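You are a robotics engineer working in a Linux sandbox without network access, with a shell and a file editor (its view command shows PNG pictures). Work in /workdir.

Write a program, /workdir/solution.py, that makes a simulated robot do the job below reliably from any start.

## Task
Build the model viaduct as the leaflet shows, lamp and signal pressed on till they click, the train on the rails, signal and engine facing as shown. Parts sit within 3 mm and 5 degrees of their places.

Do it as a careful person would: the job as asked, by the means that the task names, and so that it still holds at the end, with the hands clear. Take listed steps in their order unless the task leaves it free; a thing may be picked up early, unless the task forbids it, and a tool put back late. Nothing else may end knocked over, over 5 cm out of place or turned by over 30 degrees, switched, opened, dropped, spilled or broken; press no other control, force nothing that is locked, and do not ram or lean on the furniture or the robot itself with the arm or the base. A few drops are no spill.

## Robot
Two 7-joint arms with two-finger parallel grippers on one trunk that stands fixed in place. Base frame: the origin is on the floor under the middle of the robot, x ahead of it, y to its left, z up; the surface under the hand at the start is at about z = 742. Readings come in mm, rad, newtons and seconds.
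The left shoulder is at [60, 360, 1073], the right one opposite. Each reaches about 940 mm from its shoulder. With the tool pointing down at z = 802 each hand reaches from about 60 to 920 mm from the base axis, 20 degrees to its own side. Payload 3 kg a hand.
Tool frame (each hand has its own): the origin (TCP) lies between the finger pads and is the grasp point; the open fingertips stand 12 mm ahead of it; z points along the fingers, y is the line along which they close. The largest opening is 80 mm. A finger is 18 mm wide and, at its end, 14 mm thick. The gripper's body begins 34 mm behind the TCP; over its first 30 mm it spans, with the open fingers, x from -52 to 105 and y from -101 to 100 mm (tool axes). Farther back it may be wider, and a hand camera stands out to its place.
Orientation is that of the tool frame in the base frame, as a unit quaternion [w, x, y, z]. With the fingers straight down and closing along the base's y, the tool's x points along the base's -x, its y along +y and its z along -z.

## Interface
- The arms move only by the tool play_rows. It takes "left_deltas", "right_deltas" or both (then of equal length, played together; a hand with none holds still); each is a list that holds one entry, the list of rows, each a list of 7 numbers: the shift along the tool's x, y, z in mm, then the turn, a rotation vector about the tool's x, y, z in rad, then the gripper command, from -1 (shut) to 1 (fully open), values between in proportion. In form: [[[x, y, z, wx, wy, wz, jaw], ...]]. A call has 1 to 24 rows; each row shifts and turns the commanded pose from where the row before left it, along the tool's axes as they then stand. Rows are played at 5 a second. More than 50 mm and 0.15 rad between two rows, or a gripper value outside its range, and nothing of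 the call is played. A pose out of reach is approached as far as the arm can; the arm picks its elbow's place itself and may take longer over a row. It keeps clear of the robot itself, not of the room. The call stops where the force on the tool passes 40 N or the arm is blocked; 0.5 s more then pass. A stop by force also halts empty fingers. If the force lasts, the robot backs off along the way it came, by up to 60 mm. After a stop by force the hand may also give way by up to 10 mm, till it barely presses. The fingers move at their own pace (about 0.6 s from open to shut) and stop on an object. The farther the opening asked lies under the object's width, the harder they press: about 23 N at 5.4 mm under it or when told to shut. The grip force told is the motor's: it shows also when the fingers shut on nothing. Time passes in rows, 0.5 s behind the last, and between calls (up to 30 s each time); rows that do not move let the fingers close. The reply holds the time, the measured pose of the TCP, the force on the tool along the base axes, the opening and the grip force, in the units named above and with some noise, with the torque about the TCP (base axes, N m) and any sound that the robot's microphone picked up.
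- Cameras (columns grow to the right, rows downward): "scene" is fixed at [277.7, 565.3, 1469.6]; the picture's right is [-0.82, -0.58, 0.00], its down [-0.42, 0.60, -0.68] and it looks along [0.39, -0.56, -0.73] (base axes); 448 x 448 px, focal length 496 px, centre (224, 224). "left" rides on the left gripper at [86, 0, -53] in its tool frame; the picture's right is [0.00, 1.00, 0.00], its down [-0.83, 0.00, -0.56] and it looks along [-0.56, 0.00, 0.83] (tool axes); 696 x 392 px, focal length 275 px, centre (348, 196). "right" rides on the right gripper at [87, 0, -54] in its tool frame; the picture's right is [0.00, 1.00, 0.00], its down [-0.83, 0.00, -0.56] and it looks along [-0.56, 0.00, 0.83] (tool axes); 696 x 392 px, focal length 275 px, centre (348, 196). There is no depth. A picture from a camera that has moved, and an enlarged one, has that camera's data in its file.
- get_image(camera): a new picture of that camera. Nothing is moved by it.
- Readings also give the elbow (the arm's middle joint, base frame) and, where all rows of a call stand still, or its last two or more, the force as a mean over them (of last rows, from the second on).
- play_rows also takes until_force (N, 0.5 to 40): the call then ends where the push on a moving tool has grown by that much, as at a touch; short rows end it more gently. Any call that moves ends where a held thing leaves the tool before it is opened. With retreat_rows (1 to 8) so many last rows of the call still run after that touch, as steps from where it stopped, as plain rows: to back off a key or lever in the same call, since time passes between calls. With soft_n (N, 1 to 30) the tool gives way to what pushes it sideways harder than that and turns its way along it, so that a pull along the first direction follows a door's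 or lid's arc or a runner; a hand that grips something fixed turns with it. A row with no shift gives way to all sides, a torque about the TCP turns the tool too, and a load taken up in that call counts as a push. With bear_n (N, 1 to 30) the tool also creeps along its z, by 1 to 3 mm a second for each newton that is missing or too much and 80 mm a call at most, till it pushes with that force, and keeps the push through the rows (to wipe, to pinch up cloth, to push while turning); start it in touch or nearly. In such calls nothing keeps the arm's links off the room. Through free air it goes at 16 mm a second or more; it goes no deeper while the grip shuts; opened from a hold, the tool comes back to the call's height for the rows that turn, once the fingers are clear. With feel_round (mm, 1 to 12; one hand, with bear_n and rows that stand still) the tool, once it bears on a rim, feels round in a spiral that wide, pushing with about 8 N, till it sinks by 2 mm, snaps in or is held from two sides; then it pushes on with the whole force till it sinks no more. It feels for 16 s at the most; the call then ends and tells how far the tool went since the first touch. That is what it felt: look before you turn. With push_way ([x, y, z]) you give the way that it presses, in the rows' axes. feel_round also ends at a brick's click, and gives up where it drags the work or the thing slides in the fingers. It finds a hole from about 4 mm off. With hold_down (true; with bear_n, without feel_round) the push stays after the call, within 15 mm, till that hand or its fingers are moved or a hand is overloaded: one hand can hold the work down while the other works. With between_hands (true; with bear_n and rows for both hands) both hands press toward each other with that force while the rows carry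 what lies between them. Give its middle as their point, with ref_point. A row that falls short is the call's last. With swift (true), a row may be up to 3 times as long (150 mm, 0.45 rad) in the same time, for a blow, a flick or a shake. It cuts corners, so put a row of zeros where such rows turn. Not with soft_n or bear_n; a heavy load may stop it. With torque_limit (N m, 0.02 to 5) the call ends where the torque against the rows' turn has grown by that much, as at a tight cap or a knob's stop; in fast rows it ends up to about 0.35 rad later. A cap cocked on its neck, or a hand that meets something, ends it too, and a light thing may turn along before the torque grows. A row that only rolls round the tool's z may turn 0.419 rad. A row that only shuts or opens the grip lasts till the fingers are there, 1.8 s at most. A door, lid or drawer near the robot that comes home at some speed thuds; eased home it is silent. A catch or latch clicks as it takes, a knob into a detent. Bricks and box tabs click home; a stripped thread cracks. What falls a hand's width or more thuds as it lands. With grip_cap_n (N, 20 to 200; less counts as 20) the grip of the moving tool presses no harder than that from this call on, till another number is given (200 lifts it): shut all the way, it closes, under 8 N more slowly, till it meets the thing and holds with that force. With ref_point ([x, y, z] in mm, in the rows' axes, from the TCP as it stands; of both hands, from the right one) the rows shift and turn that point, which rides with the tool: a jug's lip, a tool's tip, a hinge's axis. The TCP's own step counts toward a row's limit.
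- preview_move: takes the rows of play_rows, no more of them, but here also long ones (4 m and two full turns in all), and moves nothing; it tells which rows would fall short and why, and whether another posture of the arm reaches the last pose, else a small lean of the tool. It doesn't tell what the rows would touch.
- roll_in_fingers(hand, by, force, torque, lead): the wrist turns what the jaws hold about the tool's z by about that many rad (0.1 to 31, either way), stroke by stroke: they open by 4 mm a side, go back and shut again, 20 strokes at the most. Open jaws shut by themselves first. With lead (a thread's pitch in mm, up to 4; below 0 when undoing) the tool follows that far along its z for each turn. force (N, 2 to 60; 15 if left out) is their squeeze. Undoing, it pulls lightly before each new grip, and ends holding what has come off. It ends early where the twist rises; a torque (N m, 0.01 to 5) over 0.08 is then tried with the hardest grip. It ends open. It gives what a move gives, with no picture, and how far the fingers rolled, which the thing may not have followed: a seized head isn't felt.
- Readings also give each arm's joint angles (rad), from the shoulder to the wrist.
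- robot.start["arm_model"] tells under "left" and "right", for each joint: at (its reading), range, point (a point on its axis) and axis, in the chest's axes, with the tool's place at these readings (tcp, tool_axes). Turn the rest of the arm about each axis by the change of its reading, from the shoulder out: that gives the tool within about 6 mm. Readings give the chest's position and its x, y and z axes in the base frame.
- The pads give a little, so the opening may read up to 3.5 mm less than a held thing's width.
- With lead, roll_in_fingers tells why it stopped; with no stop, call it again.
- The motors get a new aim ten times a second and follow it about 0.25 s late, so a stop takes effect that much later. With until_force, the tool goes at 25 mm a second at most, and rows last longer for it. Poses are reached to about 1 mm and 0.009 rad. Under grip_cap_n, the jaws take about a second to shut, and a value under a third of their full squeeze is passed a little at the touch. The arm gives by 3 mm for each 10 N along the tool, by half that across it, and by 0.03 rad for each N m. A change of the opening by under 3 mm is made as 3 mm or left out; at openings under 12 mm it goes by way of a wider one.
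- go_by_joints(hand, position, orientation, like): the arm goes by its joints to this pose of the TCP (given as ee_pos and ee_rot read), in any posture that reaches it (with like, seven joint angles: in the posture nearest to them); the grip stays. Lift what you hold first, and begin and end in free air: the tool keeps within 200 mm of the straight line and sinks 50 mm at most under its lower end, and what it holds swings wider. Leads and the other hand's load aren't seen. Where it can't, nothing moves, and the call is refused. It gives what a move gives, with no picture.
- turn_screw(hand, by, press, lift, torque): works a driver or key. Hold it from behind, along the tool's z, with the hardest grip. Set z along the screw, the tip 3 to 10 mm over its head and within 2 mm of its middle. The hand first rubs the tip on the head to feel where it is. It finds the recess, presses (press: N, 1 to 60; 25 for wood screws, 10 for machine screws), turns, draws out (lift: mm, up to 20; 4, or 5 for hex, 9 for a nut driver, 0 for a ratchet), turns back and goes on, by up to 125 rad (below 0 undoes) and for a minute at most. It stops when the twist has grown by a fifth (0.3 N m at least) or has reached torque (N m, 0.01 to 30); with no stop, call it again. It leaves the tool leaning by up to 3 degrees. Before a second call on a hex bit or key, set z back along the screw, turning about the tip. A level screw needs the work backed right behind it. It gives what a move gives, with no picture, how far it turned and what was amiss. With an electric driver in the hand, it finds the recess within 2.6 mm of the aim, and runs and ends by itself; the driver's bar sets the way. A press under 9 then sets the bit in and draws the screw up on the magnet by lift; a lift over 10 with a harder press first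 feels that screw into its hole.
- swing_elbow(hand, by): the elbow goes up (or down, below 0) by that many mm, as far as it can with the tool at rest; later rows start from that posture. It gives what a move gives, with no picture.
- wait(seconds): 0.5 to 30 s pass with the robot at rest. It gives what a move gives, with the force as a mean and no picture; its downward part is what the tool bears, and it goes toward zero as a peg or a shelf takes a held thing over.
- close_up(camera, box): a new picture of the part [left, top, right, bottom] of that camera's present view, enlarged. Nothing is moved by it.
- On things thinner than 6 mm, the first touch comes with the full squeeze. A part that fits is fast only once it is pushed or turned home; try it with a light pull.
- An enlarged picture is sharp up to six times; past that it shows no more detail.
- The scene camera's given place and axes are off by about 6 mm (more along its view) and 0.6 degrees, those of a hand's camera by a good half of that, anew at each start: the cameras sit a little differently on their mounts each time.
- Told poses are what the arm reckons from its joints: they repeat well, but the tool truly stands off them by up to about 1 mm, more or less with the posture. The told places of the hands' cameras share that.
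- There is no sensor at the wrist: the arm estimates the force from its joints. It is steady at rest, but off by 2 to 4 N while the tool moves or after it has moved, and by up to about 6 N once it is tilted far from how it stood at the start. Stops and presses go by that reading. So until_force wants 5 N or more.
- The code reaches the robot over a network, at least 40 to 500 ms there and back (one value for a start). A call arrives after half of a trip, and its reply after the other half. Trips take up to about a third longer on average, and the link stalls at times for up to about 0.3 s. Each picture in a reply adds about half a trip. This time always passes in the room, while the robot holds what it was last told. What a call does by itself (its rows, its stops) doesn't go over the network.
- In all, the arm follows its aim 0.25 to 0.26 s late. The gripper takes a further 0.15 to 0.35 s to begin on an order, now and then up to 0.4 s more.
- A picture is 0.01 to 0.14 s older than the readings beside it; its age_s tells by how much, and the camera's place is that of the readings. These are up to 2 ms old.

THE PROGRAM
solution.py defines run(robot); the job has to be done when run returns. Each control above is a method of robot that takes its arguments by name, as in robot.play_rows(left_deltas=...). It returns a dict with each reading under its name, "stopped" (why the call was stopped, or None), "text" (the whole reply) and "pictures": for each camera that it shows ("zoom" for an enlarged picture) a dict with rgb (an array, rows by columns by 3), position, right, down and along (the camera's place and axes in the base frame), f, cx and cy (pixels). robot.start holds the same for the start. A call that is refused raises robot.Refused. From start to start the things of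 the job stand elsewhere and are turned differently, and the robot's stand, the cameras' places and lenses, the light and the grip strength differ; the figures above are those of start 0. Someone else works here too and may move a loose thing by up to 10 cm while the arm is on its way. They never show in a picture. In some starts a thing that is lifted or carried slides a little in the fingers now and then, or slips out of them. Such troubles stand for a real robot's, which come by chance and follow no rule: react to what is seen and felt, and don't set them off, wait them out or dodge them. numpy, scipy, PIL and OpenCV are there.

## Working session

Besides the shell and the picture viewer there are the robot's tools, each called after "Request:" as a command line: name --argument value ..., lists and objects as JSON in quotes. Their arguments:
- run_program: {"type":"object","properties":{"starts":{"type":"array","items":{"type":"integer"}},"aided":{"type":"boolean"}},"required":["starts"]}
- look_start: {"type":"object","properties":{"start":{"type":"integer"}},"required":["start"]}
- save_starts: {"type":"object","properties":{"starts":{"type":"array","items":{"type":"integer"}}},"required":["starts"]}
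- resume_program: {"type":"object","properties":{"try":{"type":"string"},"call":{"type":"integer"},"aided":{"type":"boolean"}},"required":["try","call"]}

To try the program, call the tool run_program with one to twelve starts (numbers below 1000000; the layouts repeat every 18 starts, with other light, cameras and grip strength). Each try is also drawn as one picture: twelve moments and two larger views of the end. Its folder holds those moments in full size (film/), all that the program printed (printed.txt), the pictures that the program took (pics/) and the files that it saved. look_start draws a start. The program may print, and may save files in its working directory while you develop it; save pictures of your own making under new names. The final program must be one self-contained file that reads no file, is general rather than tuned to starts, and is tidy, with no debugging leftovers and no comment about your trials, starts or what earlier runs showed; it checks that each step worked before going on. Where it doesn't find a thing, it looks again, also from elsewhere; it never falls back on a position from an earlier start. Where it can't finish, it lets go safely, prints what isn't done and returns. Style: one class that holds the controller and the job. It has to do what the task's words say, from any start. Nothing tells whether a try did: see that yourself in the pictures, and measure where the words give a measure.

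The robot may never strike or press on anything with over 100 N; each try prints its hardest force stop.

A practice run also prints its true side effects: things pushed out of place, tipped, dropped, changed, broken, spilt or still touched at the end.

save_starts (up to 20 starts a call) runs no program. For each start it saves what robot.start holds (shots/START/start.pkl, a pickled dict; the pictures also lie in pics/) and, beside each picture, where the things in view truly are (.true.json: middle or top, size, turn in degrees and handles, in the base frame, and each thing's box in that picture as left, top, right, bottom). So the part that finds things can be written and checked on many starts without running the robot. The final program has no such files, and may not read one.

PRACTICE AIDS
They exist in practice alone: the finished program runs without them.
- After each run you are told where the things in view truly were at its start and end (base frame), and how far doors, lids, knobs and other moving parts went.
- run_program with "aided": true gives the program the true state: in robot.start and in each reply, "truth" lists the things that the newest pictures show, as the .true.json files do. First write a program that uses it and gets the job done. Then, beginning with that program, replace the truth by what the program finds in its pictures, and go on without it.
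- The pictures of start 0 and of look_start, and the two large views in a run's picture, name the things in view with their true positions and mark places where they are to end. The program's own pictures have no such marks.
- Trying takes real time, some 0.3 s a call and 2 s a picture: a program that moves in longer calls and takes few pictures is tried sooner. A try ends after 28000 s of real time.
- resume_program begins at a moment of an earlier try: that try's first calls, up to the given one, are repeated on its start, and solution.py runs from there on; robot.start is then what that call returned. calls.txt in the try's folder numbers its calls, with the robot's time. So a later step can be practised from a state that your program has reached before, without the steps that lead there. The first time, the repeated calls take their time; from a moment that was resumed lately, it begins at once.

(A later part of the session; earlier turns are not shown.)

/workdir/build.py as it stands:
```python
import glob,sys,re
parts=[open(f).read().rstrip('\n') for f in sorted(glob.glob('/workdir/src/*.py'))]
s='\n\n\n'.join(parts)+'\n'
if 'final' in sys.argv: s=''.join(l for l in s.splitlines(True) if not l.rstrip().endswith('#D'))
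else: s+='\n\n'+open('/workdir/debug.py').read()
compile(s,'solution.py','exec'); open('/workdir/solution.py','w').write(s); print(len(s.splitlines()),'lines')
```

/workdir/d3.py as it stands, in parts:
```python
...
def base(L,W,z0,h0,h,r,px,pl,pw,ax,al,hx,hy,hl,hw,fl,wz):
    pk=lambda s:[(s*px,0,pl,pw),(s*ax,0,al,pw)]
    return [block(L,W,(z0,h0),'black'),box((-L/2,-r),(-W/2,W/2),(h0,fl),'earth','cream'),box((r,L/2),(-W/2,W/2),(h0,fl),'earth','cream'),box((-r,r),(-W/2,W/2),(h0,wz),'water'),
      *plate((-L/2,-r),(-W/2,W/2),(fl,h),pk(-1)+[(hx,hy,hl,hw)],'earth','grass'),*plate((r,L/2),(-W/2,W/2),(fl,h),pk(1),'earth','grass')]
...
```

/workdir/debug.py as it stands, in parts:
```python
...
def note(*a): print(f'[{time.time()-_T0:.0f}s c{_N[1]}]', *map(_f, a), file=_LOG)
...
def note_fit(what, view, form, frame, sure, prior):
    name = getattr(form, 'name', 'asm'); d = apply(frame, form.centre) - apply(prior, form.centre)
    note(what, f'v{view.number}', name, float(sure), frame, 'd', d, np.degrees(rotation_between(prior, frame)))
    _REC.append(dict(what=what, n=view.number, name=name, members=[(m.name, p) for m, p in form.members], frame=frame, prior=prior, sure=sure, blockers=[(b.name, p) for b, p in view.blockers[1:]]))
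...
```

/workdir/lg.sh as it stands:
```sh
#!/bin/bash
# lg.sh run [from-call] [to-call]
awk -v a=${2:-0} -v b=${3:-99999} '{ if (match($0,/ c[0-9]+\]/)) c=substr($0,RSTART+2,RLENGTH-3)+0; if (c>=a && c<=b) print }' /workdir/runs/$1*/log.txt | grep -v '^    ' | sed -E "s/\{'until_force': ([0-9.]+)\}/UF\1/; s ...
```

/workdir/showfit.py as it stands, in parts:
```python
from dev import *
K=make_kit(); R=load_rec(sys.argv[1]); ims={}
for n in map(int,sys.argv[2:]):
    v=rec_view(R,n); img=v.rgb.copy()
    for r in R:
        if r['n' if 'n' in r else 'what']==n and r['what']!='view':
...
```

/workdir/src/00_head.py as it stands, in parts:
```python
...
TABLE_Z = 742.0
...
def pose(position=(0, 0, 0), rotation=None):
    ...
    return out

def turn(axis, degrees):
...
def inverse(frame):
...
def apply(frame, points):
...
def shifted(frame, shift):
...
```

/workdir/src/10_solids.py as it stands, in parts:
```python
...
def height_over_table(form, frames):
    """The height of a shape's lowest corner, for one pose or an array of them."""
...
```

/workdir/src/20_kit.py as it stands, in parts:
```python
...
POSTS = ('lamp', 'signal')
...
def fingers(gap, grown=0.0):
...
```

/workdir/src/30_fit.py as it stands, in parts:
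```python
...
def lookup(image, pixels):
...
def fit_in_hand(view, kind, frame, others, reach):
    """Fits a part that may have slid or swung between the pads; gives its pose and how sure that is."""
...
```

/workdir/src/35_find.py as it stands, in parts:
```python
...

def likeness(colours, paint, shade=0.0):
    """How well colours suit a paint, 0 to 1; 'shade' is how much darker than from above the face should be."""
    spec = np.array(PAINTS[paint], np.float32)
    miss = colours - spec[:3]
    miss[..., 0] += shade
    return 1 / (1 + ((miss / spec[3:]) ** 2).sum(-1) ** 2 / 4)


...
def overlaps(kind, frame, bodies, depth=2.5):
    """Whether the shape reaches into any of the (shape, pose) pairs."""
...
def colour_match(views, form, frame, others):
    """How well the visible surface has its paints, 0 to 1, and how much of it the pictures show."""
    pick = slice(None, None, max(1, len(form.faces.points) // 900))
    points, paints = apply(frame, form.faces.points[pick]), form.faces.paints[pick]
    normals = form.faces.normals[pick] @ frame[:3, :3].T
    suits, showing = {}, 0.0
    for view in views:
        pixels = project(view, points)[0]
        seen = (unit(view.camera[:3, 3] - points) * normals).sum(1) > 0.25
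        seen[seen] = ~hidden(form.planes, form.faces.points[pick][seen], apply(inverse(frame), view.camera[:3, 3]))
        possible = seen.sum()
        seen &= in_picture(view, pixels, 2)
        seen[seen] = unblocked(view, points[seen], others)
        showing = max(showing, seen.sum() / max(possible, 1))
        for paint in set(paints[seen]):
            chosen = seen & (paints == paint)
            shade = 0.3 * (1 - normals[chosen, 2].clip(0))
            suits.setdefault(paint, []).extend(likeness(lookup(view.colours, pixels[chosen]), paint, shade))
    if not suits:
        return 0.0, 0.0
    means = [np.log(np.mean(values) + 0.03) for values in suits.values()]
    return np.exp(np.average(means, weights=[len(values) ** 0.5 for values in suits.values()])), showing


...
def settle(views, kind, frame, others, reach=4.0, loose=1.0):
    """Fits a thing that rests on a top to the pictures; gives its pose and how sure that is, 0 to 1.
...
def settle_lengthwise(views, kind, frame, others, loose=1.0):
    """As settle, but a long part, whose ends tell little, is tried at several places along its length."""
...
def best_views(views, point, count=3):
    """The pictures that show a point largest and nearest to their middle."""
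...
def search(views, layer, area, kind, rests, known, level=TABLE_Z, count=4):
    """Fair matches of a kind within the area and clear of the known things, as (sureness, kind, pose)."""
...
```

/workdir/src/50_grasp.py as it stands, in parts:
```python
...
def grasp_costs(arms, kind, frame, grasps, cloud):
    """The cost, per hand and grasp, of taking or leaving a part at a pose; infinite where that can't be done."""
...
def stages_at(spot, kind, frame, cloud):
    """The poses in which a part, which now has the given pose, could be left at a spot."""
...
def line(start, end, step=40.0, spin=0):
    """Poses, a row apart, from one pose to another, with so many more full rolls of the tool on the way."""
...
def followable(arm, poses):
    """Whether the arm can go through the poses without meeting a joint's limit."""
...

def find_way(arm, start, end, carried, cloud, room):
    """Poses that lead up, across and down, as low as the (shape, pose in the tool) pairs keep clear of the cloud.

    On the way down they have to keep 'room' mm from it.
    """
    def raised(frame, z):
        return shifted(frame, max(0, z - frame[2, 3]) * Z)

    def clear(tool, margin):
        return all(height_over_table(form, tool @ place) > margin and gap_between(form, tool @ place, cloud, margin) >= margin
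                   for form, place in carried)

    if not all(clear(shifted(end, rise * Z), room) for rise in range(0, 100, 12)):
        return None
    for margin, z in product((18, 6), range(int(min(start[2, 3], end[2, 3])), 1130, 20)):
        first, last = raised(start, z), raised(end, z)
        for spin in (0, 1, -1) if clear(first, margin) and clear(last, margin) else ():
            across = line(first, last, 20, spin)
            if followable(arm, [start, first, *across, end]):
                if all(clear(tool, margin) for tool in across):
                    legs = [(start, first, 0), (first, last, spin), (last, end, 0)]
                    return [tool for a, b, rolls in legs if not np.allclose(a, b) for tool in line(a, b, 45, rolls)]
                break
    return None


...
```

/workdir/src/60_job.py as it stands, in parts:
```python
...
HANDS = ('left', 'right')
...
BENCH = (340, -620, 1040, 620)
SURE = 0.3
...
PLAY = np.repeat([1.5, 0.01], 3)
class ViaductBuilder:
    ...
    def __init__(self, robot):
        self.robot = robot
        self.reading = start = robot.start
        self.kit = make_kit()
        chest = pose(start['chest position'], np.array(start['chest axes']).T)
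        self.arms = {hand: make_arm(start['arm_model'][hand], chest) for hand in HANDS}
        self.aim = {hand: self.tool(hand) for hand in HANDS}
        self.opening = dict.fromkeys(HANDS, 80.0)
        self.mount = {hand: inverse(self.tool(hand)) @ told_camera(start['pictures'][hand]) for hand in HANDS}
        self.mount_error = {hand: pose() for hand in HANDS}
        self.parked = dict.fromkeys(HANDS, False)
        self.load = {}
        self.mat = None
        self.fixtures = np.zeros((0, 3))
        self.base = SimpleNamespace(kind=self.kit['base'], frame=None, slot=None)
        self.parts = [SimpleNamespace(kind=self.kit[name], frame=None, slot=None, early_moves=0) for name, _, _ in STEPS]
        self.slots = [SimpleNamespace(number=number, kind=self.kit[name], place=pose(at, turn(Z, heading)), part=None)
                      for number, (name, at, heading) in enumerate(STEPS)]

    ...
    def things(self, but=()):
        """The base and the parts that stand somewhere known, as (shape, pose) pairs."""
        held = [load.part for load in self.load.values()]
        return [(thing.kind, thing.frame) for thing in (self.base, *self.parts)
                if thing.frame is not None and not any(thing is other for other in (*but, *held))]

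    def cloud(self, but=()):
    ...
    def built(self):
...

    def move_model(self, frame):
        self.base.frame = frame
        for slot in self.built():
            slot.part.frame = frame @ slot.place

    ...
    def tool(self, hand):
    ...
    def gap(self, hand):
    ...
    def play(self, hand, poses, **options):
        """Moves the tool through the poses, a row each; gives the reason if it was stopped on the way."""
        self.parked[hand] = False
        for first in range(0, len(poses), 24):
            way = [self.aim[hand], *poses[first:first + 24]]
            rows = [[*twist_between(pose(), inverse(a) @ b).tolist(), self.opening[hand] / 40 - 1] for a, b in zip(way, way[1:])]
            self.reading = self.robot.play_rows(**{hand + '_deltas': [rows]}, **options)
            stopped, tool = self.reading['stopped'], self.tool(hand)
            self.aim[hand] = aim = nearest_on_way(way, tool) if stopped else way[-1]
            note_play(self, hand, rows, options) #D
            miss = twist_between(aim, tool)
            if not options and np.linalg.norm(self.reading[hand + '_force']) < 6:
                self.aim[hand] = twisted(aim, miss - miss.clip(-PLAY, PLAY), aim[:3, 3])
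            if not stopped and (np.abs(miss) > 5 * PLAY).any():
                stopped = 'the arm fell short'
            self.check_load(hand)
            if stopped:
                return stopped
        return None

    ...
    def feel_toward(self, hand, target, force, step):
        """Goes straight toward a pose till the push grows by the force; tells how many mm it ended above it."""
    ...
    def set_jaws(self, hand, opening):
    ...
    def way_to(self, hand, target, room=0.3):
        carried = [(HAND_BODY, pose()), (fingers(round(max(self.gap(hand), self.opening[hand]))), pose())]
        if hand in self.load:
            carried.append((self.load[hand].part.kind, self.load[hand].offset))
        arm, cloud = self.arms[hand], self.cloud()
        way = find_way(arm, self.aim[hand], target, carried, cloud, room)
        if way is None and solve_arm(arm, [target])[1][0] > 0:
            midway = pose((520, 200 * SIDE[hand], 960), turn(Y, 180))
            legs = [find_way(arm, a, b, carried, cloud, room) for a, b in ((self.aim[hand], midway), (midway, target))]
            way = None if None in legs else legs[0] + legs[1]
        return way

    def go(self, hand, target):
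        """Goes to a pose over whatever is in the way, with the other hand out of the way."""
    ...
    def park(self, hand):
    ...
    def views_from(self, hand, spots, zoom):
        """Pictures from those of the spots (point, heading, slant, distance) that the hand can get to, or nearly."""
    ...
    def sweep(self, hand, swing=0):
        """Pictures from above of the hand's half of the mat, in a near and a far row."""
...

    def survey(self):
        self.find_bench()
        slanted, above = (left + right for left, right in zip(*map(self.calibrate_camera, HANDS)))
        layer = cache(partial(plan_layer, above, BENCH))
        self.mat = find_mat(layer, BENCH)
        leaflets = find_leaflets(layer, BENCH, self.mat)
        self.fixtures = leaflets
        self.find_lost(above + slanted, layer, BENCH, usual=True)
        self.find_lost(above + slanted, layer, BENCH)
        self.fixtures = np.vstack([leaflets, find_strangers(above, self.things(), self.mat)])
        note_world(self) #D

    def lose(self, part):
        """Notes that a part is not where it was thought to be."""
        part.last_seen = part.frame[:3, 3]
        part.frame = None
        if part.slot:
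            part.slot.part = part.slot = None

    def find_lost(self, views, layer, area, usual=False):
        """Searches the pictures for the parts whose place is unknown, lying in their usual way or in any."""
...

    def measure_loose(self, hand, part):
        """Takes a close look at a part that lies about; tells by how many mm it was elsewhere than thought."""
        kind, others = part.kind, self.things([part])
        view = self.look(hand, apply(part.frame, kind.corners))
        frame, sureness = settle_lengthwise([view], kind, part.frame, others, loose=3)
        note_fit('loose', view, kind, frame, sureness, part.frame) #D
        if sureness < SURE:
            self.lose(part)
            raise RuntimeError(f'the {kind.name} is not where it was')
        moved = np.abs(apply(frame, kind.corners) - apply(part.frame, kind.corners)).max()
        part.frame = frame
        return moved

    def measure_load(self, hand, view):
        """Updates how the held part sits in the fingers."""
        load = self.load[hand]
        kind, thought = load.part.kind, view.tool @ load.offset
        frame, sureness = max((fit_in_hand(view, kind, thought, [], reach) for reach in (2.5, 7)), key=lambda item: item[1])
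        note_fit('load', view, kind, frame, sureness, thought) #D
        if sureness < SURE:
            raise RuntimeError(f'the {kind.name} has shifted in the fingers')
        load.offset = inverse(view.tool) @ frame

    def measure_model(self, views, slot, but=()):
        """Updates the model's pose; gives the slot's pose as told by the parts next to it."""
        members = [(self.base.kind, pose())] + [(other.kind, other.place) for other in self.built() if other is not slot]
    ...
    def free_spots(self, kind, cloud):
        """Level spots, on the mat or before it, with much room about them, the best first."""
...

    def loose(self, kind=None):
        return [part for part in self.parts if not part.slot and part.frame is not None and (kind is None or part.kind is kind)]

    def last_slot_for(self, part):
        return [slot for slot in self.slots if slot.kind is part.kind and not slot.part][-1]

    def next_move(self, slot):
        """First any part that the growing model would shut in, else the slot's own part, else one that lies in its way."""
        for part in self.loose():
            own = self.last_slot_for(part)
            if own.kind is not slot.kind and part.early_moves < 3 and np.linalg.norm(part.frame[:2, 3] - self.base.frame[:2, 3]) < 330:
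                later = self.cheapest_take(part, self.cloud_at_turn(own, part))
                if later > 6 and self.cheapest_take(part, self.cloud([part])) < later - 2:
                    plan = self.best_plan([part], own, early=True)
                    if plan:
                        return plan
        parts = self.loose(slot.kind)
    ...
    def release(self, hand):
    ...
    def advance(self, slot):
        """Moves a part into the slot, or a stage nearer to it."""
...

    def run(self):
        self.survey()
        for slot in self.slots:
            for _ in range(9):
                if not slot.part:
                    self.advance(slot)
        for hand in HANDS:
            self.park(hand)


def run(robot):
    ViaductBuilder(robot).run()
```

View /workdir/v/fit.png

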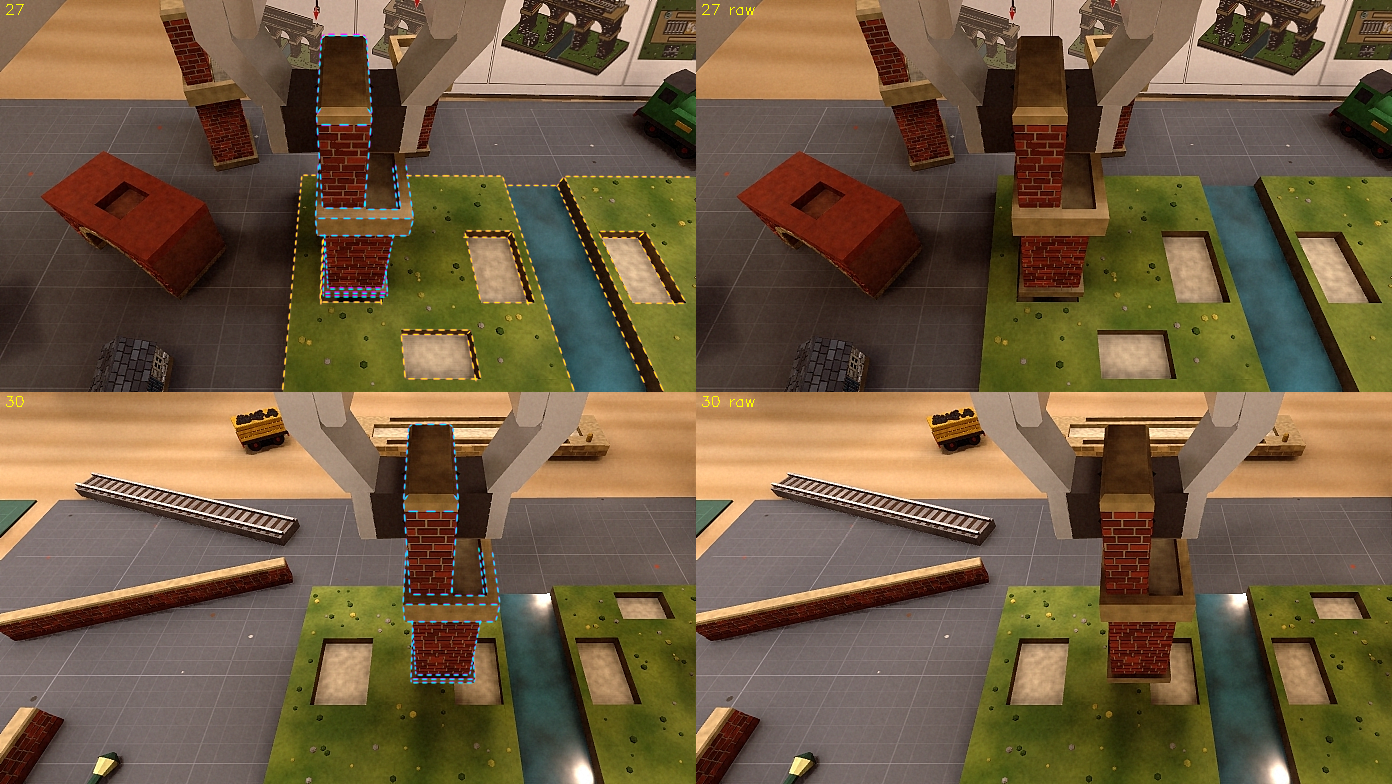

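```bash
cd /workdir; python - <<'E'
p='src/35_find.py'; s=open(p).read()
s=s.replace('''def likeness(colours, paint, shade=0.0):
    """How well colours suit a paint, 0 to 1; 'shade' is how much darker than from above the face should be."""
''','''def likeness(colours, paint, shade=0.0, shadow=0.0):
    """How well colours suit a paint, 0 to 1, on a face that should be 'shade' and may be 'shadow' darker than a top."""
''')
s=s.replace('''    miss[..., 0] += shade
''','''    miss[..., 0] += shade
    miss[..., 0] -= miss[..., 0].clip(-shadow, 0)
''')
s=s.replace('''            suits.setdefault(paint, []).extend(likeness(lookup(view.colours, pixels[chosen]), paint, shade))
''','''            shadow = (1 - np.linalg.norm(points[chosen] - view.tool[:3, 3], axis=1) / 200).clip(0)
            suits.setdefault(paint, []).extend(likeness(lookup(view.colours, pixels[chosen]), paint, shade, shadow))
''')
open(p,'w').write(s)

p='src/50_grasp.py'; s=open(p).read()
s=s.replace('''def find_way(arm, start, end, carried, cloud, room):''','''def find_way(arm, start, end, carried, cloud, room, floor):''')
s=s.replace('''    On the way down they have to keep 'room' mm from it.
''','''    On the way down they have to keep 'room' mm from it; a long way across is to pass above the height 'floor'.
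''')
s=s.replace('''    def clear(tool, margin):
        return all(height_over_table(form, tool @ place) > margin and''','''    def clear(tool, margin, height=0):
        return all(height_over_table(form, tool @ place) > max(margin, height) and''')
a=s.index("    for margin, z in product((18, 6), range("); b=s.index("                    legs = [(start")
s=s[:a]+'''    floor *= np.linalg.norm(end[:2, 3] - start[:2, 3]) > 80
    for (margin, height), z in product(((18, floor), (18, 0), (6, 0)), range(int(min(start[2, 3], end[2, 3])), 1130, 15)):
        first, last = raised(start, z), raised(end, z)
        for spin in (0, 1, -1) if clear(first, margin, height) and clear(last, margin, height) else ():
            across = line(first, last, 20, spin)
            if followable(arm, [start, first, *across, end]):
                if all(clear(tool, margin, height) for tool in across):
'''+s[b:]
open(p,'w').write(s)

p='src/60_job.py'; s=open(p).read()
s=s.replace("miss - miss.clip(-PLAY, PLAY), aim[:3, 3])","miss - miss.clip(-PLAY, PLAY) * np.repeat([0.6, 1], 3), aim[:3, 3])")
s=s.replace('''        way = find_way(arm, self.aim[hand], target, carried, cloud, room)
''','''        floor = 8 + max((apply(part.frame, part.kind.corners)[:, 2].max() for part in self.loose()), default=0) - TABLE_Z
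        way = find_way(arm, self.aim[hand], target, carried, cloud, room, floor)
''')
s=s.replace("find_way(arm, a, b, carried, cloud, room)","find_way(arm, a, b, carried, cloud, room, floor)")
s=s.replace('''        held = [load.part for load in self.load.values()]
        return [(thing.kind, thing.frame) for thing in (self.base, *self.parts)
                if thing.frame is not None and not any(thing is other for other in (*but, *held))]
''','''        return [(thing.kind, thing.frame) for thing in (self.base, *self.parts)
                if thing.frame is not None and not any(thing is other for other in but)]
''')
s=s.replace('''    def move_model(self, frame):''','''    def loose(self, kind=None):
        return [part for part in self.parts if not part.slot and part.frame is not None and (kind is None or part.kind is kind)]

    def lost(self):
        return [part for part in self.parts if part.frame is None and all(part is not load.part for load in self.load.values())]

    def lose(self, part):
        """Notes that a part is not where it was thought to be."""
        self.unseat(part)
        part.last_seen, part.frame = apply(part.frame, part.kind.centre), None

    def unseat(self, part):
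        if part.slot:
            part.slot.part = part.slot = None

    def move_model(self, frame):''')
s=s.replace('''    def loose(self, kind=None):
        return [part for part in self.parts if not part.slot and part.frame is not None and (kind is None or part.kind is kind)]

    def last_slot_for''','''    def last_slot_for''')
s=s.replace("frame=None, slot=None, early_moves=0)","frame=None, slot=None, last_seen=None, early_moves=0)")
a=s.index("    def lose(self, part):",s.index("def survey")); b=s.index("    def measure_loose")
s=s[:a]+'''    def find_lost(self, views, layer, area, usual=False, level=TABLE_Z):
        """Searches the pictures for the parts whose place is unknown, lying in their usual way or in any."""
        for large in (True, False):
            lost = [part for part in self.lost() if (part.kind.name in ('deck', 'arch', 'track')) == large]
            found = []
            for name in {part.kind.name for part in lost}:
                kind = self.kit[name]
                rests = [rest for rest in kind.rests if not usual or (rest[2, 2] > 0.9) != (name in POSTS)]
                found += search(views, layer, area, kind, rests, self.things(), level, 2 + sum(part.kind is kind for part in lost))
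            for sureness, kind, frame in sorted(found, key=lambda item: -item[0]):
                part = next((part for part in lost if part.kind is kind and part.frame is None), None)
                if part and sureness > SURE and not overlaps(kind, frame, self.things()):
                    part.frame = settle_lengthwise(best_views(views, frame[:3, 3], 4), kind, frame, self.things())[0]
                    note('found', kind.name, sureness, part.frame) #D

    def review(self, views):
        """Checks the model and the loose parts against the pictures, as far as they show them."""
        model = [self.base, *(slot.part for slot in self.built())]
        near = best_views(views, self.base.frame[:3, 3], 4)
        if colour_match(near, self.base.kind, self.base.frame, self.things([self.base]))[1] > 0.3:
            self.measure_model(near, self.slots[0])
        for part in self.loose():
            near, others = best_views(views, apply(part.frame, part.kind.centre)), self.things([part])
            if colour_match(near, part.kind, part.frame, others)[1] > 0.6:
                frame, sureness = settle(near, part.kind, part.frame, others)
                note('review', part.kind.name, sureness, frame) #D
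                if sureness > SURE:
                    part.frame = frame
                else:
                    self.lose(part)

    def look_around(self, spot, swing):
        """Reviews the surroundings of a spot and searches them for lost parts."""
        point = np.r_[spot[:2], TABLE_Z]
        spots = [(point, heading + swing, slant, 360) for heading, slant in ((0, 22), (90, 12), (180, 10))]
        views = self.views_from('left' if point[1] > 0 else 'right', spots, 1.5)
        area = (*(point[:2] - 190), *(point[:2] + 190))
        self.search_in(views, area)

    def search_in(self, views, area):
        self.review(views)
        layer = cache(partial(plan_layer, views, area))
        self.find_lost(views, layer, area, usual=True)
        self.find_lost(views, layer, area)
        for height in [15] + [slot.place[2, 3] + slot.kind.high[2] for slot in self.built() if slot.number in (5, 9)]:
            self.find_lost(views, layer, area, level=TABLE_Z + height)

    def look_for_lost(self, swing):
        """Looks for each lost part where it was last seen, and if need be all over the bench."""
        for part in self.lost():
            if part.frame is None and part.last_seen is not None:
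                self.look_around(part.last_seen, swing)
        if self.lost():
            self.search_in(self.sweep('left', swing) + self.sweep('right', swing), BENCH)

'''+s[b:]
s=s.replace('''        frame, sureness = max((fit_in_hand(view, kind, thought, [], reach) for reach in (2.5, 7)), key=lambda item: item[1])
        note_fit('load', view, kind, frame, sureness, thought) #D
        if sureness < SURE:
''','''        frame, sureness = max((fit_in_hand(view, kind, thought, [], reach) for reach in (2.5, 7)), key=lambda item: item[1])
        if sureness < 2 * SURE:
            guesses = (view.tool @ pose(slide * Z, turn(Y, swing)) @ load.offset for slide in (0, 9) for swing in range(-75, 76, 15))
            fits = [fit_in_hand(view, kind, guess, [], 7) for guess in guesses]
            frame, sureness = max([(frame, sureness + 0.05), *fits], key=lambda item: item[1])
        note_fit('load', view, kind, frame, sureness, thought) #D
        if sureness < SURE:
''')
s=s.replace('''        if part.slot:
            part.slot.part = part.slot = None
        off_centre''','''        part.frame = None
        off_centre''')
a=s.index("    def run(self):"); b=s.index("def run(robot):")
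s=s[:a]+'''    def put_away(self, hand):
        """Gets rid of the held part on a free spot, however it sits in the fingers."""
        load = self.load[hand]
        kind, cloud = load.part.kind, self.cloud()
        grasp = SimpleNamespace(frame=inverse(load.offset), opening=load.opening)
        stages = [stage for spot in self.free_spots(kind, cloud) for stage in stages_at(spot, kind, self.tool(hand) @ load.offset, cloud)]
        costs = [grasp_costs([self.arms[hand]], kind, stage, [grasp], cloud)[0, 0] for stage in stages]
        target = stages[np.argmin(costs)] @ grasp.frame
        self.go(hand, shifted(target, 45 * Z))
        self.feel_toward(hand, shifted(target, -3 * Z), 6, 3)
        self.release(hand)
        self.lose(load.part)

    def withdraw(self):
        """Frees the hands from whatever they touch or hold."""
        for hand in HANDS:
            if hand not in self.load and self.opening[hand] == 0:
                self.set_jaws(hand, min(80, self.gap(hand) + 9))
            if self.aim[hand][2, 3] < TABLE_Z + 200:
                self.play(hand, line(self.aim[hand], shifted(self.tool(hand), 45 * Z), 10))
            if hand in self.load:
                self.put_away(hand)

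    def fill(self, slot):
        """Works on a slot till its part sits in it; after a mishap it clears up and looks again first."""
        mishaps, spot = 0, None
        for _ in range(20):
            try:
                if spot is not None:
                    self.withdraw()
                    if all(part.last_seen is None for part in self.lost()):
                        self.look_around(spot, 25 * mishaps - 25)
                    spot = None
                if any(part.kind is slot.kind or part.last_seen is not None for part in self.lost()):
                    self.look_for_lost(25 * mishaps - 25)
                self.advance(slot)
            except RuntimeError as mishap:
                note('MISHAP', mishap) #D
                mishaps += 1
                spot = min((self.tool(hand)[:3, 3] for hand in HANDS), key=lambda position: position[2])
                if mishaps > 7:
                    raise
            if slot.part:
                return
        raise RuntimeError(f'the {slot.kind.name} gets no nearer to its place')

    def run(self):
        try:
            self.survey()
            for slot in self.slots:
                self.fill(slot)
        except RuntimeError as mishap:
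            print(f'Gave up: {mishap}. Not built in:', ', '.join(slot.kind.name for slot in self.slots if not slot.part))
            self.withdraw()
        for hand in HANDS:
            self.park(hand)


'''+s[b:]
open(p,'w').write(s)
E
python build.py
```

```text
1778 lines
```

Request:
run_program --starts '[0]' --aided true

```text
start 0: the program ran to its end; ended at 1324 s after 647 calls; force stops 1, the hardest at 41 N; side effects: none; picture: runs/011_start0/film.png
truly, at the start (base frame, mm): scenic river base middle [643.0, -15.0, 750.0], turned -90.0 degrees; tall brick abutment middle [797.0, 299.0, 789.0], turned 100.0 degrees; brick pier middle [609.0, 278.0, 771.0], turned -57.0 degrees; long brick parapet middle [586.0, -254.0, 751.0], turned -73.0 degrees; tall brick abutment middle [744.0, 169.0, 789.0], turned 107.0 degrees; brick pier middle [754.0, 53.0, 771.0], turned -85.0 degrees; long brick parapet middle [750.0, -282.0, 751.0], turned -3.0 degrees; brick arch middle [463.0, 289.0, 762.0], turned 89.0 degrees; brick arch middle [462.0, 199.0, 761.0], turned 165.0 degrees; brick arch middle [663.0, 199.0, 762.0], turned 60.0 degrees; viaduct deck middle [528.0, -16.0, 753.0], turned -95.0 degrees; railway track middle [486.0, -277.0, 748.0], turned -108.0 degrees; model steam engine middle [751.0, -131.0, 762.0], turned -152.0 degrees; model coal wagon middle [741.0, -65.0, 756.0], turned -110.0 degrees; model lineside hut middle [585.0, 182.0, 757.0], turned 4.0 degrees; model lamp post middle [708.0, -238.0, 748.0], turned 172.0 degrees
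truly, at the end (base frame, mm): scenic river base middle [643.0, -15.0, 750.0], turned -90.0 degrees; tall brick abutment middle [643.0, 91.0, 799.0], turned 90.0 degrees; brick pier middle [643.0, 20.0, 781.0], turned -90.0 degrees; long brick parapet middle [404.0, 120.0, 749.0], turned -120.0 degrees; tall brick abutment middle [643.0, -121.0, 799.0], turned -90.0 degrees; brick pier middle [643.0, -50.0, 781.0], turned 90.0 degrees; long brick parapet middle [666.0, -15.0, 860.0], turned -90.0 degrees; brick arch middle [643.0, 56.0, 826.0], turned 90.0 degrees; brick arch middle [643.0, -15.0, 826.0], turned 90.0 degrees; brick arch middle [643.0, -85.0, 826.0], turned 90.0 degrees; viaduct deck middle [644.0, -15.0, 852.0], turned -90.0 degrees; railway track middle [643.0, -15.0, 858.0], turned -90.0 degrees; model steam engine middle [751.0, -131.0, 762.0], turned -152.0 degrees; model coal wagon middle [377.0, -240.0, 754.0], turned -60.0 degrees; model lineside hut middle [599.0, 55.0, 767.0], turned 91.0 degrees; model lamp post middle [708.0, -238.0, 748.0], turned 172.0 degrees
Gave up: the parapet will not line up. Not built in: parapet, parapet, lamp, signal, wagon, engine
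```

```bash
cd /workdir; W=150 ./lg.sh 011 76 | grep -E 'PLAN|MISHAP|miss|UF|load|STOP' | awk '!/ 11 UF7/' | cut -c1-140 | head -120
```

```text
[c79] play l 10 UF7 t=181 [795.5 304.9 825.6] err [-0.8 0.7 -0.5] 0.43 F [0.6, -0.7, 0.5] gap 22.00 
[c83] load v26 abutment 0.58 <644.9,36.0,781.3 yaw90.4 tilt0.5> d [-0.2 -0.1 0. ] [0.1 0.2 0.1]
[c87] load v27 abutment 0.57 <643.7,91.5,762.4 yaw90.4 tilt0.5> d [0. 0. 0.5] [ 0. -0.7 -0. ]
[c87] miss 0.82
[c89] play l 10 UF7 t=196 [642.9 96.9 835.6] err [ 0.1 -0.1 1.6] 0.59 F [0.4, -2.4, 4.2] gap 13.00 
[c92] built miss=0.7 v28 abutment 0.71 <643.7,91.4,751.0 yaw89.6 tilt0.6> d [ 0.1 -0.1 -0.3] [-0. -0.7 -0.3]
[c92] PLAN abutment left cost 0.11 w 13 lean 0 0 from <744.8,169.7,741.4 yaw107.0 tilt0.3> to slot
[c101] load v30 abutment 0.45 <643.9,-67.8,780.6 yaw-89.8 tilt0.8> d [0.3 0.2 0.2] [0.1 0.6 0. ]
[c105] load v31 abutment 0.51 <644.8,-122.4,761.2 yaw-89.7 tilt0.5> d [-0. -0. -0.5] [-0. -0.7 -0.1]
[c105] miss 2.32
[c108] load v32 abutment 0.52 <643.0,-122.7,762.1 yaw-89.7 tilt0.3> d [ 0.1 -0. 0.1] [-0.1 0. 0. ]
[c108] miss 0.88
[c113] built miss=0.7 v33 abutment 0.53 <642.6,-123.2,751.1 yaw-90.1 tilt0.4> d [ 0.5 -0.3 0. ] [-0. 0.3 -0.1]
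[c113] PLAN pier left cost 0.12 w 44 lean 0 0 from <609.4,277.5,741.4 yaw-57.3 tilt0.4> to slot
[c122] load v35 pier 0.37 <589.0,19.0,780.6 yaw-89.7 tilt0.2> d [-0. -0. 0.1] [ 0. -0.2 -0.1]
[c126] load v36 pier 0.43 <643.3,19.7,762.0 yaw-89.6 tilt0.1> d [0. 0.1 0.1] [ 0.1 -0.1 0.1]
[c126] miss 0.54
[c131] built miss=0.9 v37 pier 0.67 <643.0,18.2,750.9 yaw-90.3 tilt0.9> d [ 0.3 -0.4 -0.2] [-0.8 0.1 -0.3]
[c131] PLAN pier left cost 9.61 w 28 lean 1 0 from <754.0,51.8,742.0 yaw95.4 tilt0.7> to <529.0,-30.0,742.0 yaw0.0 tilt0.0>
[c140] load v39 pier 0.35 <530.4,-29.9,766.7 yaw0.1 tilt0.5> d [ 0.1 0.4 -0.4] [ 0.3 -0.5 -0.1]
[c142] play l 9 UF5 t=293 [529. -29.5 798.9] err [-0.2 -0.4 0.2] 0.20 F [2.5, -0.6, 1.2] gap 27.60 
[c144] PLAN pier left cost 0.11 w 44 lean 0 0 from <528.8,-30.5,741.3 yaw0.2 tilt0.1> to slot
[c149] play l 10 UF7 t=305 [530.3 -29.4 798.5] err [ 0.6 0.4 -0. ] 0.31 F [0.5, -1.6, -0.4] gap 52.70 
[c153] load v41 pier 0.37 <588.1,-49.8,780.7 yaw-89.7 tilt0.3> d [-0.2 0.4 0. ] [ 0.2 0. -0.1]
[c157] load v42 pier 0.39 <643.5,-50.9,761.7 yaw-89.6 tilt0.6> d [ 0. -0.5 -0.2] [-0.4 -0.2 0.1]
[c157] miss 0.80
[c159] play l 10 UF7 t=321 [642.4 -51.8 808.7] err [-0.2 -0.4 0.9] 0.37 F [2.2, -5.6, 2.9] gap 43.70 
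[c162] built miss=0.9 v43 pier 0.70 <642.4,-51.5,751.1 yaw-90.7 tilt0.8> d [-0.5 -0.4 -0.3] [-0.8 -0.3 -0.5]
[c162] PLAN hut left cost 2.98 w 30 lean 15 15 from <586.5,181.6,742.2 yaw3.7 tilt0.5> to slot
[c168] play l 10 UF7 t=339 [584.9 183.7 765.4] err [-0. -0. 0.1] 0.49 F [-0.4, -2.1, -1.9] gap 38.80 
[c174] load v45 hut 0.58 <615.2,53.5,795.0 yaw89.7 tilt80.0> d [0.8 0.1 0.8] [ -0.5 -80.4 0.1]
[c174] MISHAP there is no clear way for the hand
[c179] play l 19 UF6 t=374 [579.8 302.6 766.1] err [-0.7 -0.4 0. ] 0.12 F [0.5, -1.6, 0.3] gap 29.40 STOP17
[c188] PLAN hut left cost 2.50 w 30 lean 15 15 from <578.4,298.5,742.4 yaw150.8 tilt0.5> to slot
[c199] load v50 hut 0.61 <600.7,54.7,782.1 yaw-90.6 tilt1.1> d [ 0.6 -0. 0.2] [-0.2 0.9 -0.2]
[c203] load v51 hut 0.64 <599.0,54.3,761.4 yaw-90.7 tilt0.4> d [-0.4 0. -0.4] [-0.2 -0.8 -0.2]
[c203] miss 0.73
[c205] play l 10 UF7 t=434 [597.3 54.8 774.6] err [0.2 0.3 2.4] 0.16 F [-0.2, -0.5, 5.0] gap 29.40 
[c208] built miss=2.2 v52 hut 0.42 <599.1,54.5,753.0 yaw-89.2 tilt1.1> d [0.7 0.1 2. ] [-0. 0.7 0.8]
[c208] PLAN arch left cost 0.12 w 36 lean 2 0 from <462.4,198.5,740.4 yaw-15.1 tilt1.8> to slot
[c218] load v54 arch 0.79 <587.9,54.1,835.1 yaw-90.1 tilt0.3> d [-0.1 -0.1 0.3] [-0.1 0. -0. ]
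[c222] load v55 arch 0.50 <643.3,24.0,816.6 yaw-90.1 tilt39.0> d [ -0.3 -17.4 -2.8] [-38.5 -0. -0. ]
[c222] miss 37.41
[c225] load v56 arch 0.61 <643.6,79.3,833.3 yaw-90.7 tilt39.3> d [ 0.2 12.2 12.8] [39.7 0.1 -0.4]
[c225] miss 39.17
[c228] load v57 arch 0.72 <644.1,80.0,826.6 yaw-90.2 tilt46.9> d [-0. 11.3 3.8] [46.6 0.1 0.1]
[c228] miss 36.82
[c231] load v58 arch 0.53 <643.3,19.0,836.4 yaw-90.2 tilt80.3> d [ -0.5 -15.1 4.8] [-80.2 -0.2 0.2]
[c231] miss 63.20
[c231] MISHAP the arch will not line up
[c235] play l 18 UF6 t=491 [529.6 188.5 777.6] err [ 1.4 -0.2 0. ] 0.58 F [0.1, -0.3, -0.7] gap 36.00 
[c236] play l 1 t=492 [529.9 190. 780.8] err [1.7 1.3 3.2] 0.58 F [-0.2, 0.7, 2.3] gap 45.00 STOP1: the force on the tool passed its limit a
[c244] PLAN arch left cost 0.12 w 36 lean 0 0 from <663.2,198.2,741.5 yaw59.9 tilt0.3> to slot
[c246] MISHAP the arch is not where it was
[c254] PLAN arch right cost 0.57 w 36 lean 6 0 from <465.2,288.1,741.1 yaw89.2 tilt5.6> to slot
[c260] play r 10 UF7 t=560 [463.4 288.9 776.2] err [ 0.4 -0.4 -0.4] 0.54 F [0.4, 1.4, 0.4] gap 44.60 stops so far: 1, the hardest at 41 N
[c264] load v67 arch 0.87 <587.4,54.0,835.3 yaw89.7 tilt2.1> d [0.1 0.8 0.3] [-0.3 1.4 0.1]
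[c268] load v68 arch 0.84 <645.3,55.1,815.7 yaw90.3 tilt0.6> d [-0.2 0. -0. ] [0. 0.5 0. ]
[c268] miss 1.07
[c270] play r 10 UF7 t=575 [643.3 54.6 841.3] err [-0.2 -0.1 1.3] 0.24 F [-1.0, 0.7, 4.0] gap 35.60 stops so far: 1, the hardest at 41 N
[c273] built miss=0.6 v69 arch 0.97 <644.6,54.9,805.3 yaw89.8 tilt0.5> d [-0.3 -0.4 0.1] [ -0.6 -0.1 179.8]
[c273] PLAN arch left cost 0.91 w 36 lean 0 0 from <601.5,171.9,741.2 yaw-120.8 tilt0.3> to slot
[c282] load v71 arch 0.72 <589.1,-85.0,834.7 yaw-90.6 tilt0.3> d [-0.3 -0.6 -0.2] [ 0.3 0.2 -0.2]
[c286] load v72 arch 0.70 <643.1,-85.0,814.4 yaw-90.0 tilt0.3> d [ 0. -0. 0.] [0.1 0. 0.1]
[c286] miss 1.51
[c291] built miss=0.7 v73 arch 0.80 <642.8,-86.3,804.8 yaw-90.1 tilt0.1> d [ 0.1 -0.6 -0.2] [ 0. 0. -0.3]
[c291] PLAN arch left cost 28.17 w 36 lean 45 45 from <529.9,205.5,781.8 yaw89.6 tilt179.1> to <546.3,250.0,776.5 yaw30.0 tilt89.9>
[c296] play l 10 UF7 t=643 [530.8 235.8 760.2] err [ 0.6 0. -0.5] 0.49 F [-0.6, -0.6, -0.8] gap 45.00 stops so far: 1, the hardest at 41 N
[c301] load v75 arch 0.58 <546.6,249.6,801.2 yaw-162.6 tilt91.7> d [-0.5 -0.5 -0.5] [ 0.4 -1.5 0.3]
[c303] play l 8 UF5 t=660 [528.4 239.8 807. ] err [-0.5 -0.1 0.9] 0.60 F [-0.2, -2.5, 0.9] gap 36.00 stops so far: 1, the hardest at 41 N
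[c305] PLAN arch left cost 11.24 w 36 lean 60 30 from <546.1,249.7,776.5 yaw150.4 tilt90.2> to slot
[c314] load v77 arch 0.41 <641.5,-25.6,826.8 yaw89.5 tilt15.8> d [-0.3 -4.3 -9.1] [-15.7 0.1 -0.1]
[c317] MISHAP the arm fell short
[c320] play l 18 UF6 t=699 [529.8 266.1 789.4] err [0.5 0.9 0.5] 0.74 F [-1.4, -0.4, 4.6] gap 36.00 stops so far: 1, the hardest at 41 N
[c329] PLAN arch left cost 0.11 w 36 lean 0 0 from <529.9,248.3,741.5 yaw89.3 tilt0.3> to slot
[c337] load v82 arch 0.70 <586.4,-16.2,836.4 yaw89.9 tilt0.4> d [-0.2 -0.2 -0.2] [0.2 0.4 0.5]
[c341] load v83 arch 0.51 <643.3,-15.7,816.6 yaw88.9 tilt0.9> d [-0.1 -0.2 -0.1] [-0.2 0.1 -0. ]
[c341] miss 0.80
[c346] built miss=0.4 v84 arch 0.99 <642.8,-15.7,804.7 yaw89.8 tilt0.2> d [ 0.1 -0.3 -0.2] [ 0. 1.1 179.8]
[c346] PLAN deck right cost 0.15 w 58.20 lean 0 0 from <378.3,-31.9,739.7 yaw-90.3 tilt0.1> to slot
[c352] play r 10 UF7 t=762 [380.3 -49. 753.4] err [ 0.1 0. -0.4] 0.29 F [0.7, 1.2, 0.0] gap 66.70 stops so far: 1, the hardest at 41 N
[c356] load v86 deck 0.81 <589.7,-16.8,868.5 yaw-89.9 tilt0.3> d [0.2 0.8 0.2] [-0.1 -0.1 0.5]
[c360] load v87 deck 0.78 <644.8,-16.2,851.0 yaw-90.4 tilt0.4> d [-0. -0. -0.] [-0. 0.1 0. ]
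[c360] miss 1.80
[c362] play r 10 UF7 t=776 [642.8 -33.6 854.5] err [-0.3 -0.2 0.2] 0.65 F [-0.1, 2.1, 0.0] gap 57.70 stops so far: 1, the hardest at 41 N
[c365] built miss=1.4 v88 deck 0.85 <644.1,-15.4,839.9 yaw-89.5 tilt0.4> d [-0.4 -0.2 -0.5] [-0. -0.3 0.5]
[c365] PLAN track right cost 4.29 w 24.20 lean 0 0 from <487.5,-277.8,742.4 yaw71.6 tilt0.2> to slot
[c374] load v90 track 0.72 <590.9,-14.5,880.3 yaw90.5 tilt0.6> d [-0. 1.1 0.3] [-0.3 -0.3 0.7]
[c378] load v91 track 0.71 <644.7,-16.1,861.3 yaw90.5 tilt0.2> d [ 0. -0. -0.] [ 0.1 -0.1 -0.1]
[c378] miss 1.20
[c380] play r 10 UF7 t=803 [643.9 -44.9 868.9] err [0.5 0.3 1.2] 0.20 F [0.8, 3.3, 2.3] gap 23.20 stops so far: 1, the hardest at 41 N
[c383] built miss=0.8 v92 track 0.79 <644.5,-15.2,850.3 yaw90.5 tilt0.1> d [ 0.3 0.1 -0.6] [ -0.3 0.2 180. ]
[c383] PLAN parapet right cost 3.90 w 8.20 lean 1 0 from <751.6,-282.5,741.5 yaw-3.1 tilt0.7> to slot
[c392] load v94 parapet 0.69 <612.1,-14.9,880.4 yaw-89.2 tilt0.2> d [ 0.3 1.3 -0.3] [0.1 0.2 0.2]
[c396] load v95 parapet 0.80 <667.0,-15.5,862.1 yaw-89.7 tilt0.4> d [ 0. -0.1 0.5] [ 0.2 0.1 -0. ]
[c396] miss 1.31
[c398] play r 10 UF7 t=832 [665.4 -32.6 875.9] err [0.1 0.5 2. ] 0.24 F [-1.9, 1.3, 3.4] gap 7.40 stops so far: 1, the hardest at 41 N
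[c401] built miss=2.3 v96 parapet 0.84 <665.5,-14.5,851.1 yaw-89.4 tilt1.5> d [ 0.1 0.1 -0.1] [1.4 1.2 0.1]
[c401] MISHAP the parapet does not sit right
[c408] PLAN parapet right cost 3.90 w 8.20 lean 0 0 from <588.1,-254.0,740.7 yaw106.6 tilt0.4> to slot
[c413] play r 10 UF7 t=865 [ 582.2 -236.8 765. ] err [0.1 0.8 0. ] 0.12 F [-0.3, 1.7, 2.0] gap 17.40 stops so far: 1, the hardest at 41 N
[c418] load v101 parapet 0.68 <610.4,-16.0,882.5 yaw-89.5 tilt0.9> d [0.2 0.4 1.7] [ 0.8 -0.1 0.2]
[c422] load v102 parapet 0.82 <668.4,-14.4,867.4 yaw-89.5 tilt0.8> d [ 0.1 0.3 -1.4] [-0. -0. -0.1]
[c422] miss 6.70
[c425] load v103 parapet 0.80 <668.1,-15.1,867.8 yaw-89.4 tilt1.1> d [-0. 0.1 0.4] [ 0.5 -0. 0. ]
[c425] miss 7.41
[c428] load v104 parapet 0.81 <667.4,-14.8,867.1 yaw-89.4 tilt0.7> d [ 0. 0.1 -0.5] [ 0.1 -0. -0. ]
[c428] miss 6.54
[c431] load v105 parapet 0.79 <667.3,-15.0,867.2 yaw-89.4 tilt0.7> d [ 0. -0.1 0.1] [ 0.1 0. -0. ]
[c431] miss 6.67
[c431] MISHAP the parapet will not line up
[c434] play r 19 UF6 t=899 [403.3 -17.9 763.6] err [-0.4 1.2 1.8] 0.30 F [0.3, 2.8, 1.7] gap 7.40 stops so far: 1, the hardest at 41 N
[c444] PLAN parapet left cost 3.90 w 8.20 lean 0 0 from <403.1,-1.4,740.1 yaw-90.0 tilt0.3> to slot
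[c449] play l 10 UF7 t=934 [403.1 16.4 764.4] err [-0.1 -0.9 0.7] 0.53 F [0.1, -1.2, -0.5] gap 17.10 stops so far: 1, the hardest at 41 N
[c453] load v110 parapet 0.78 <610.9,-15.8,880.2 yaw-90.1 tilt0.7> d [-0.1 -0.6 -0.9] [-0.6 0.1 0.1]
[c457] load v111 parapet 0.71 <665.6,-16.2,867.4 yaw-90.3 tilt1.2> d [-0.1 0. 0.5] [-0.3 0.1 -0.2]
[c457] miss 7.39
[c460] load v112 parapet 0.73 <666.0,-16.4,867.6 yaw-90.1 tilt1.0> d [-0. 0. 0.1] [-0.2 0. -0.1]
[c460] miss 7.42
[c463] load v113 parapet 0.75 <667.4,-16.4,867.4 yaw-90.0 tilt1.1> d [ 0. -0.2 -0.2] [-0.3 0. 0. ]
```

View /workdir/runs/011_start0/film.png

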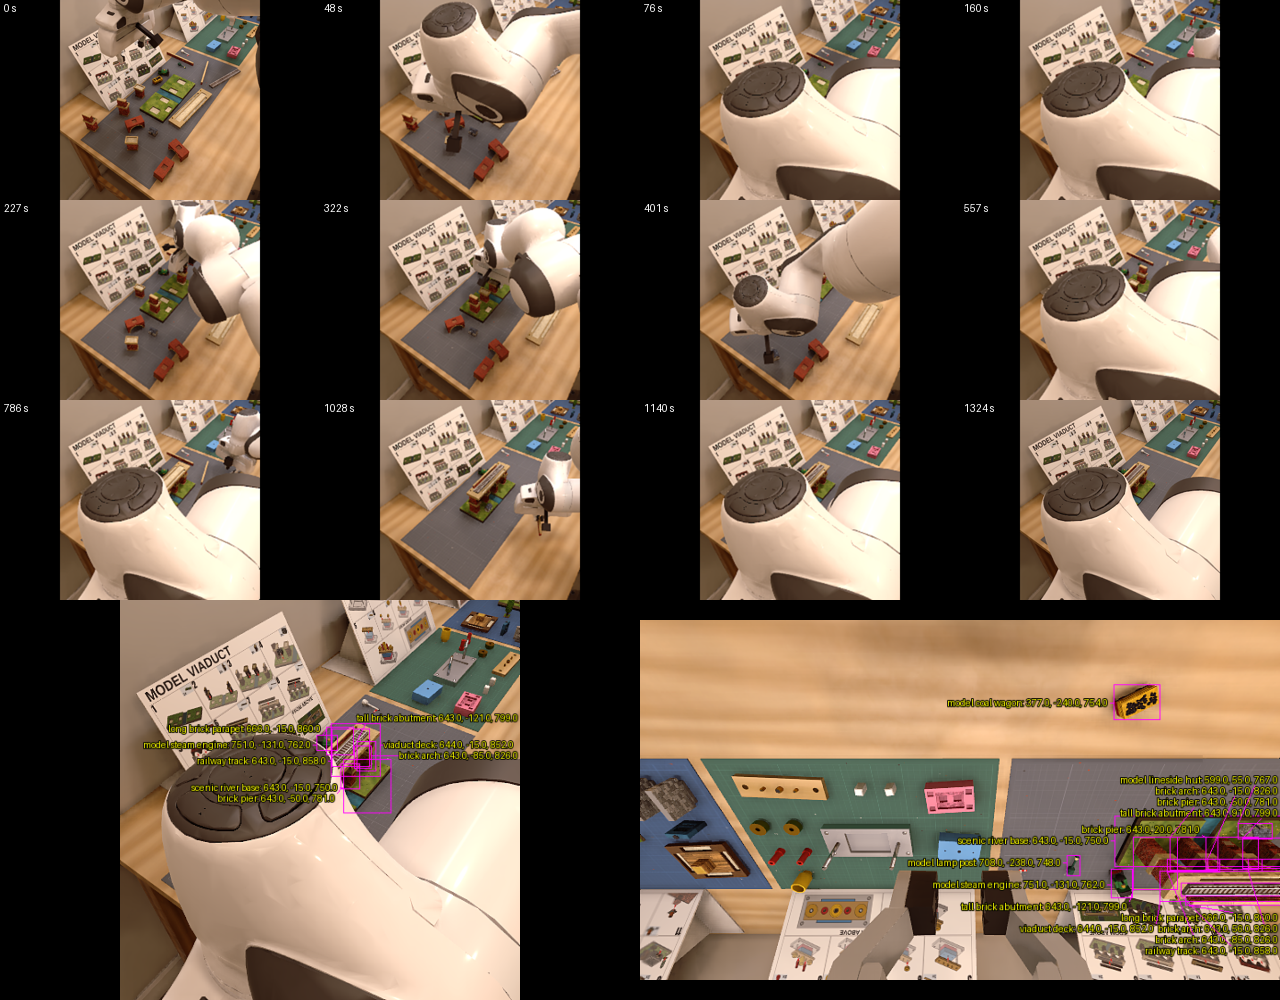

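```bash
cd /workdir; export OMP_NUM_THREADS=1; PRIOR=1 python showfit.py 011_start0 45 55 77 41 83 96; python - <<'E'
import json,glob
t=json.load(open(glob.glob('/workdir/shots/0/pics/*scene.true.json')[0])); t=t['things'] if isinstance(t,dict) else t
for x in t: print(x['name'],x['centre'],x['size'])
E
```

```text
scenic river base [643.0, -15.0, 750.0] [270.0, 120.0, 16.0]
tall brick abutment [797.0, 299.0, 789.0] [30.0, 44.0, 94.0]
brick pier [609.0, 278.0, 771.0] [28.0, 44.0, 59.0]
long brick parapet [586.0, -254.0, 751.0] [170.0, 8.0, 18.0]
tall brick abutment [744.0, 169.0, 789.0] [30.0, 44.0, 94.0]
brick pier [754.0, 53.0, 771.0] [28.0, 44.0, 59.0]
long brick parapet [750.0, -282.0, 751.0] [170.0, 8.0, 18.0]
brick arch [463.0, 289.0, 762.0] [69.0, 36.0, 40.0]
brick arch [462.0, 199.0, 761.0] [69.0, 36.0, 40.0]
brick arch [663.0, 199.0, 762.0] [69.0, 36.0, 40.0]
viaduct deck [528.0, -16.0, 753.0] [242.0, 58.0, 22.0]
railway track [486.0, -277.0, 748.0] [200.0, 24.0, 12.0]
model steam engine [751.0, -131.0, 762.0] [54.0, 25.0, 39.0]
model coal wagon [741.0, -65.0, 756.0] [44.0, 24.0, 27.0]
model lineside hut [585.0, 182.0, 757.0] [30.0, 20.0, 31.0]
model lamp post [708.0, -238.0, 748.0] [15.0, 15.0, 49.0]
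```

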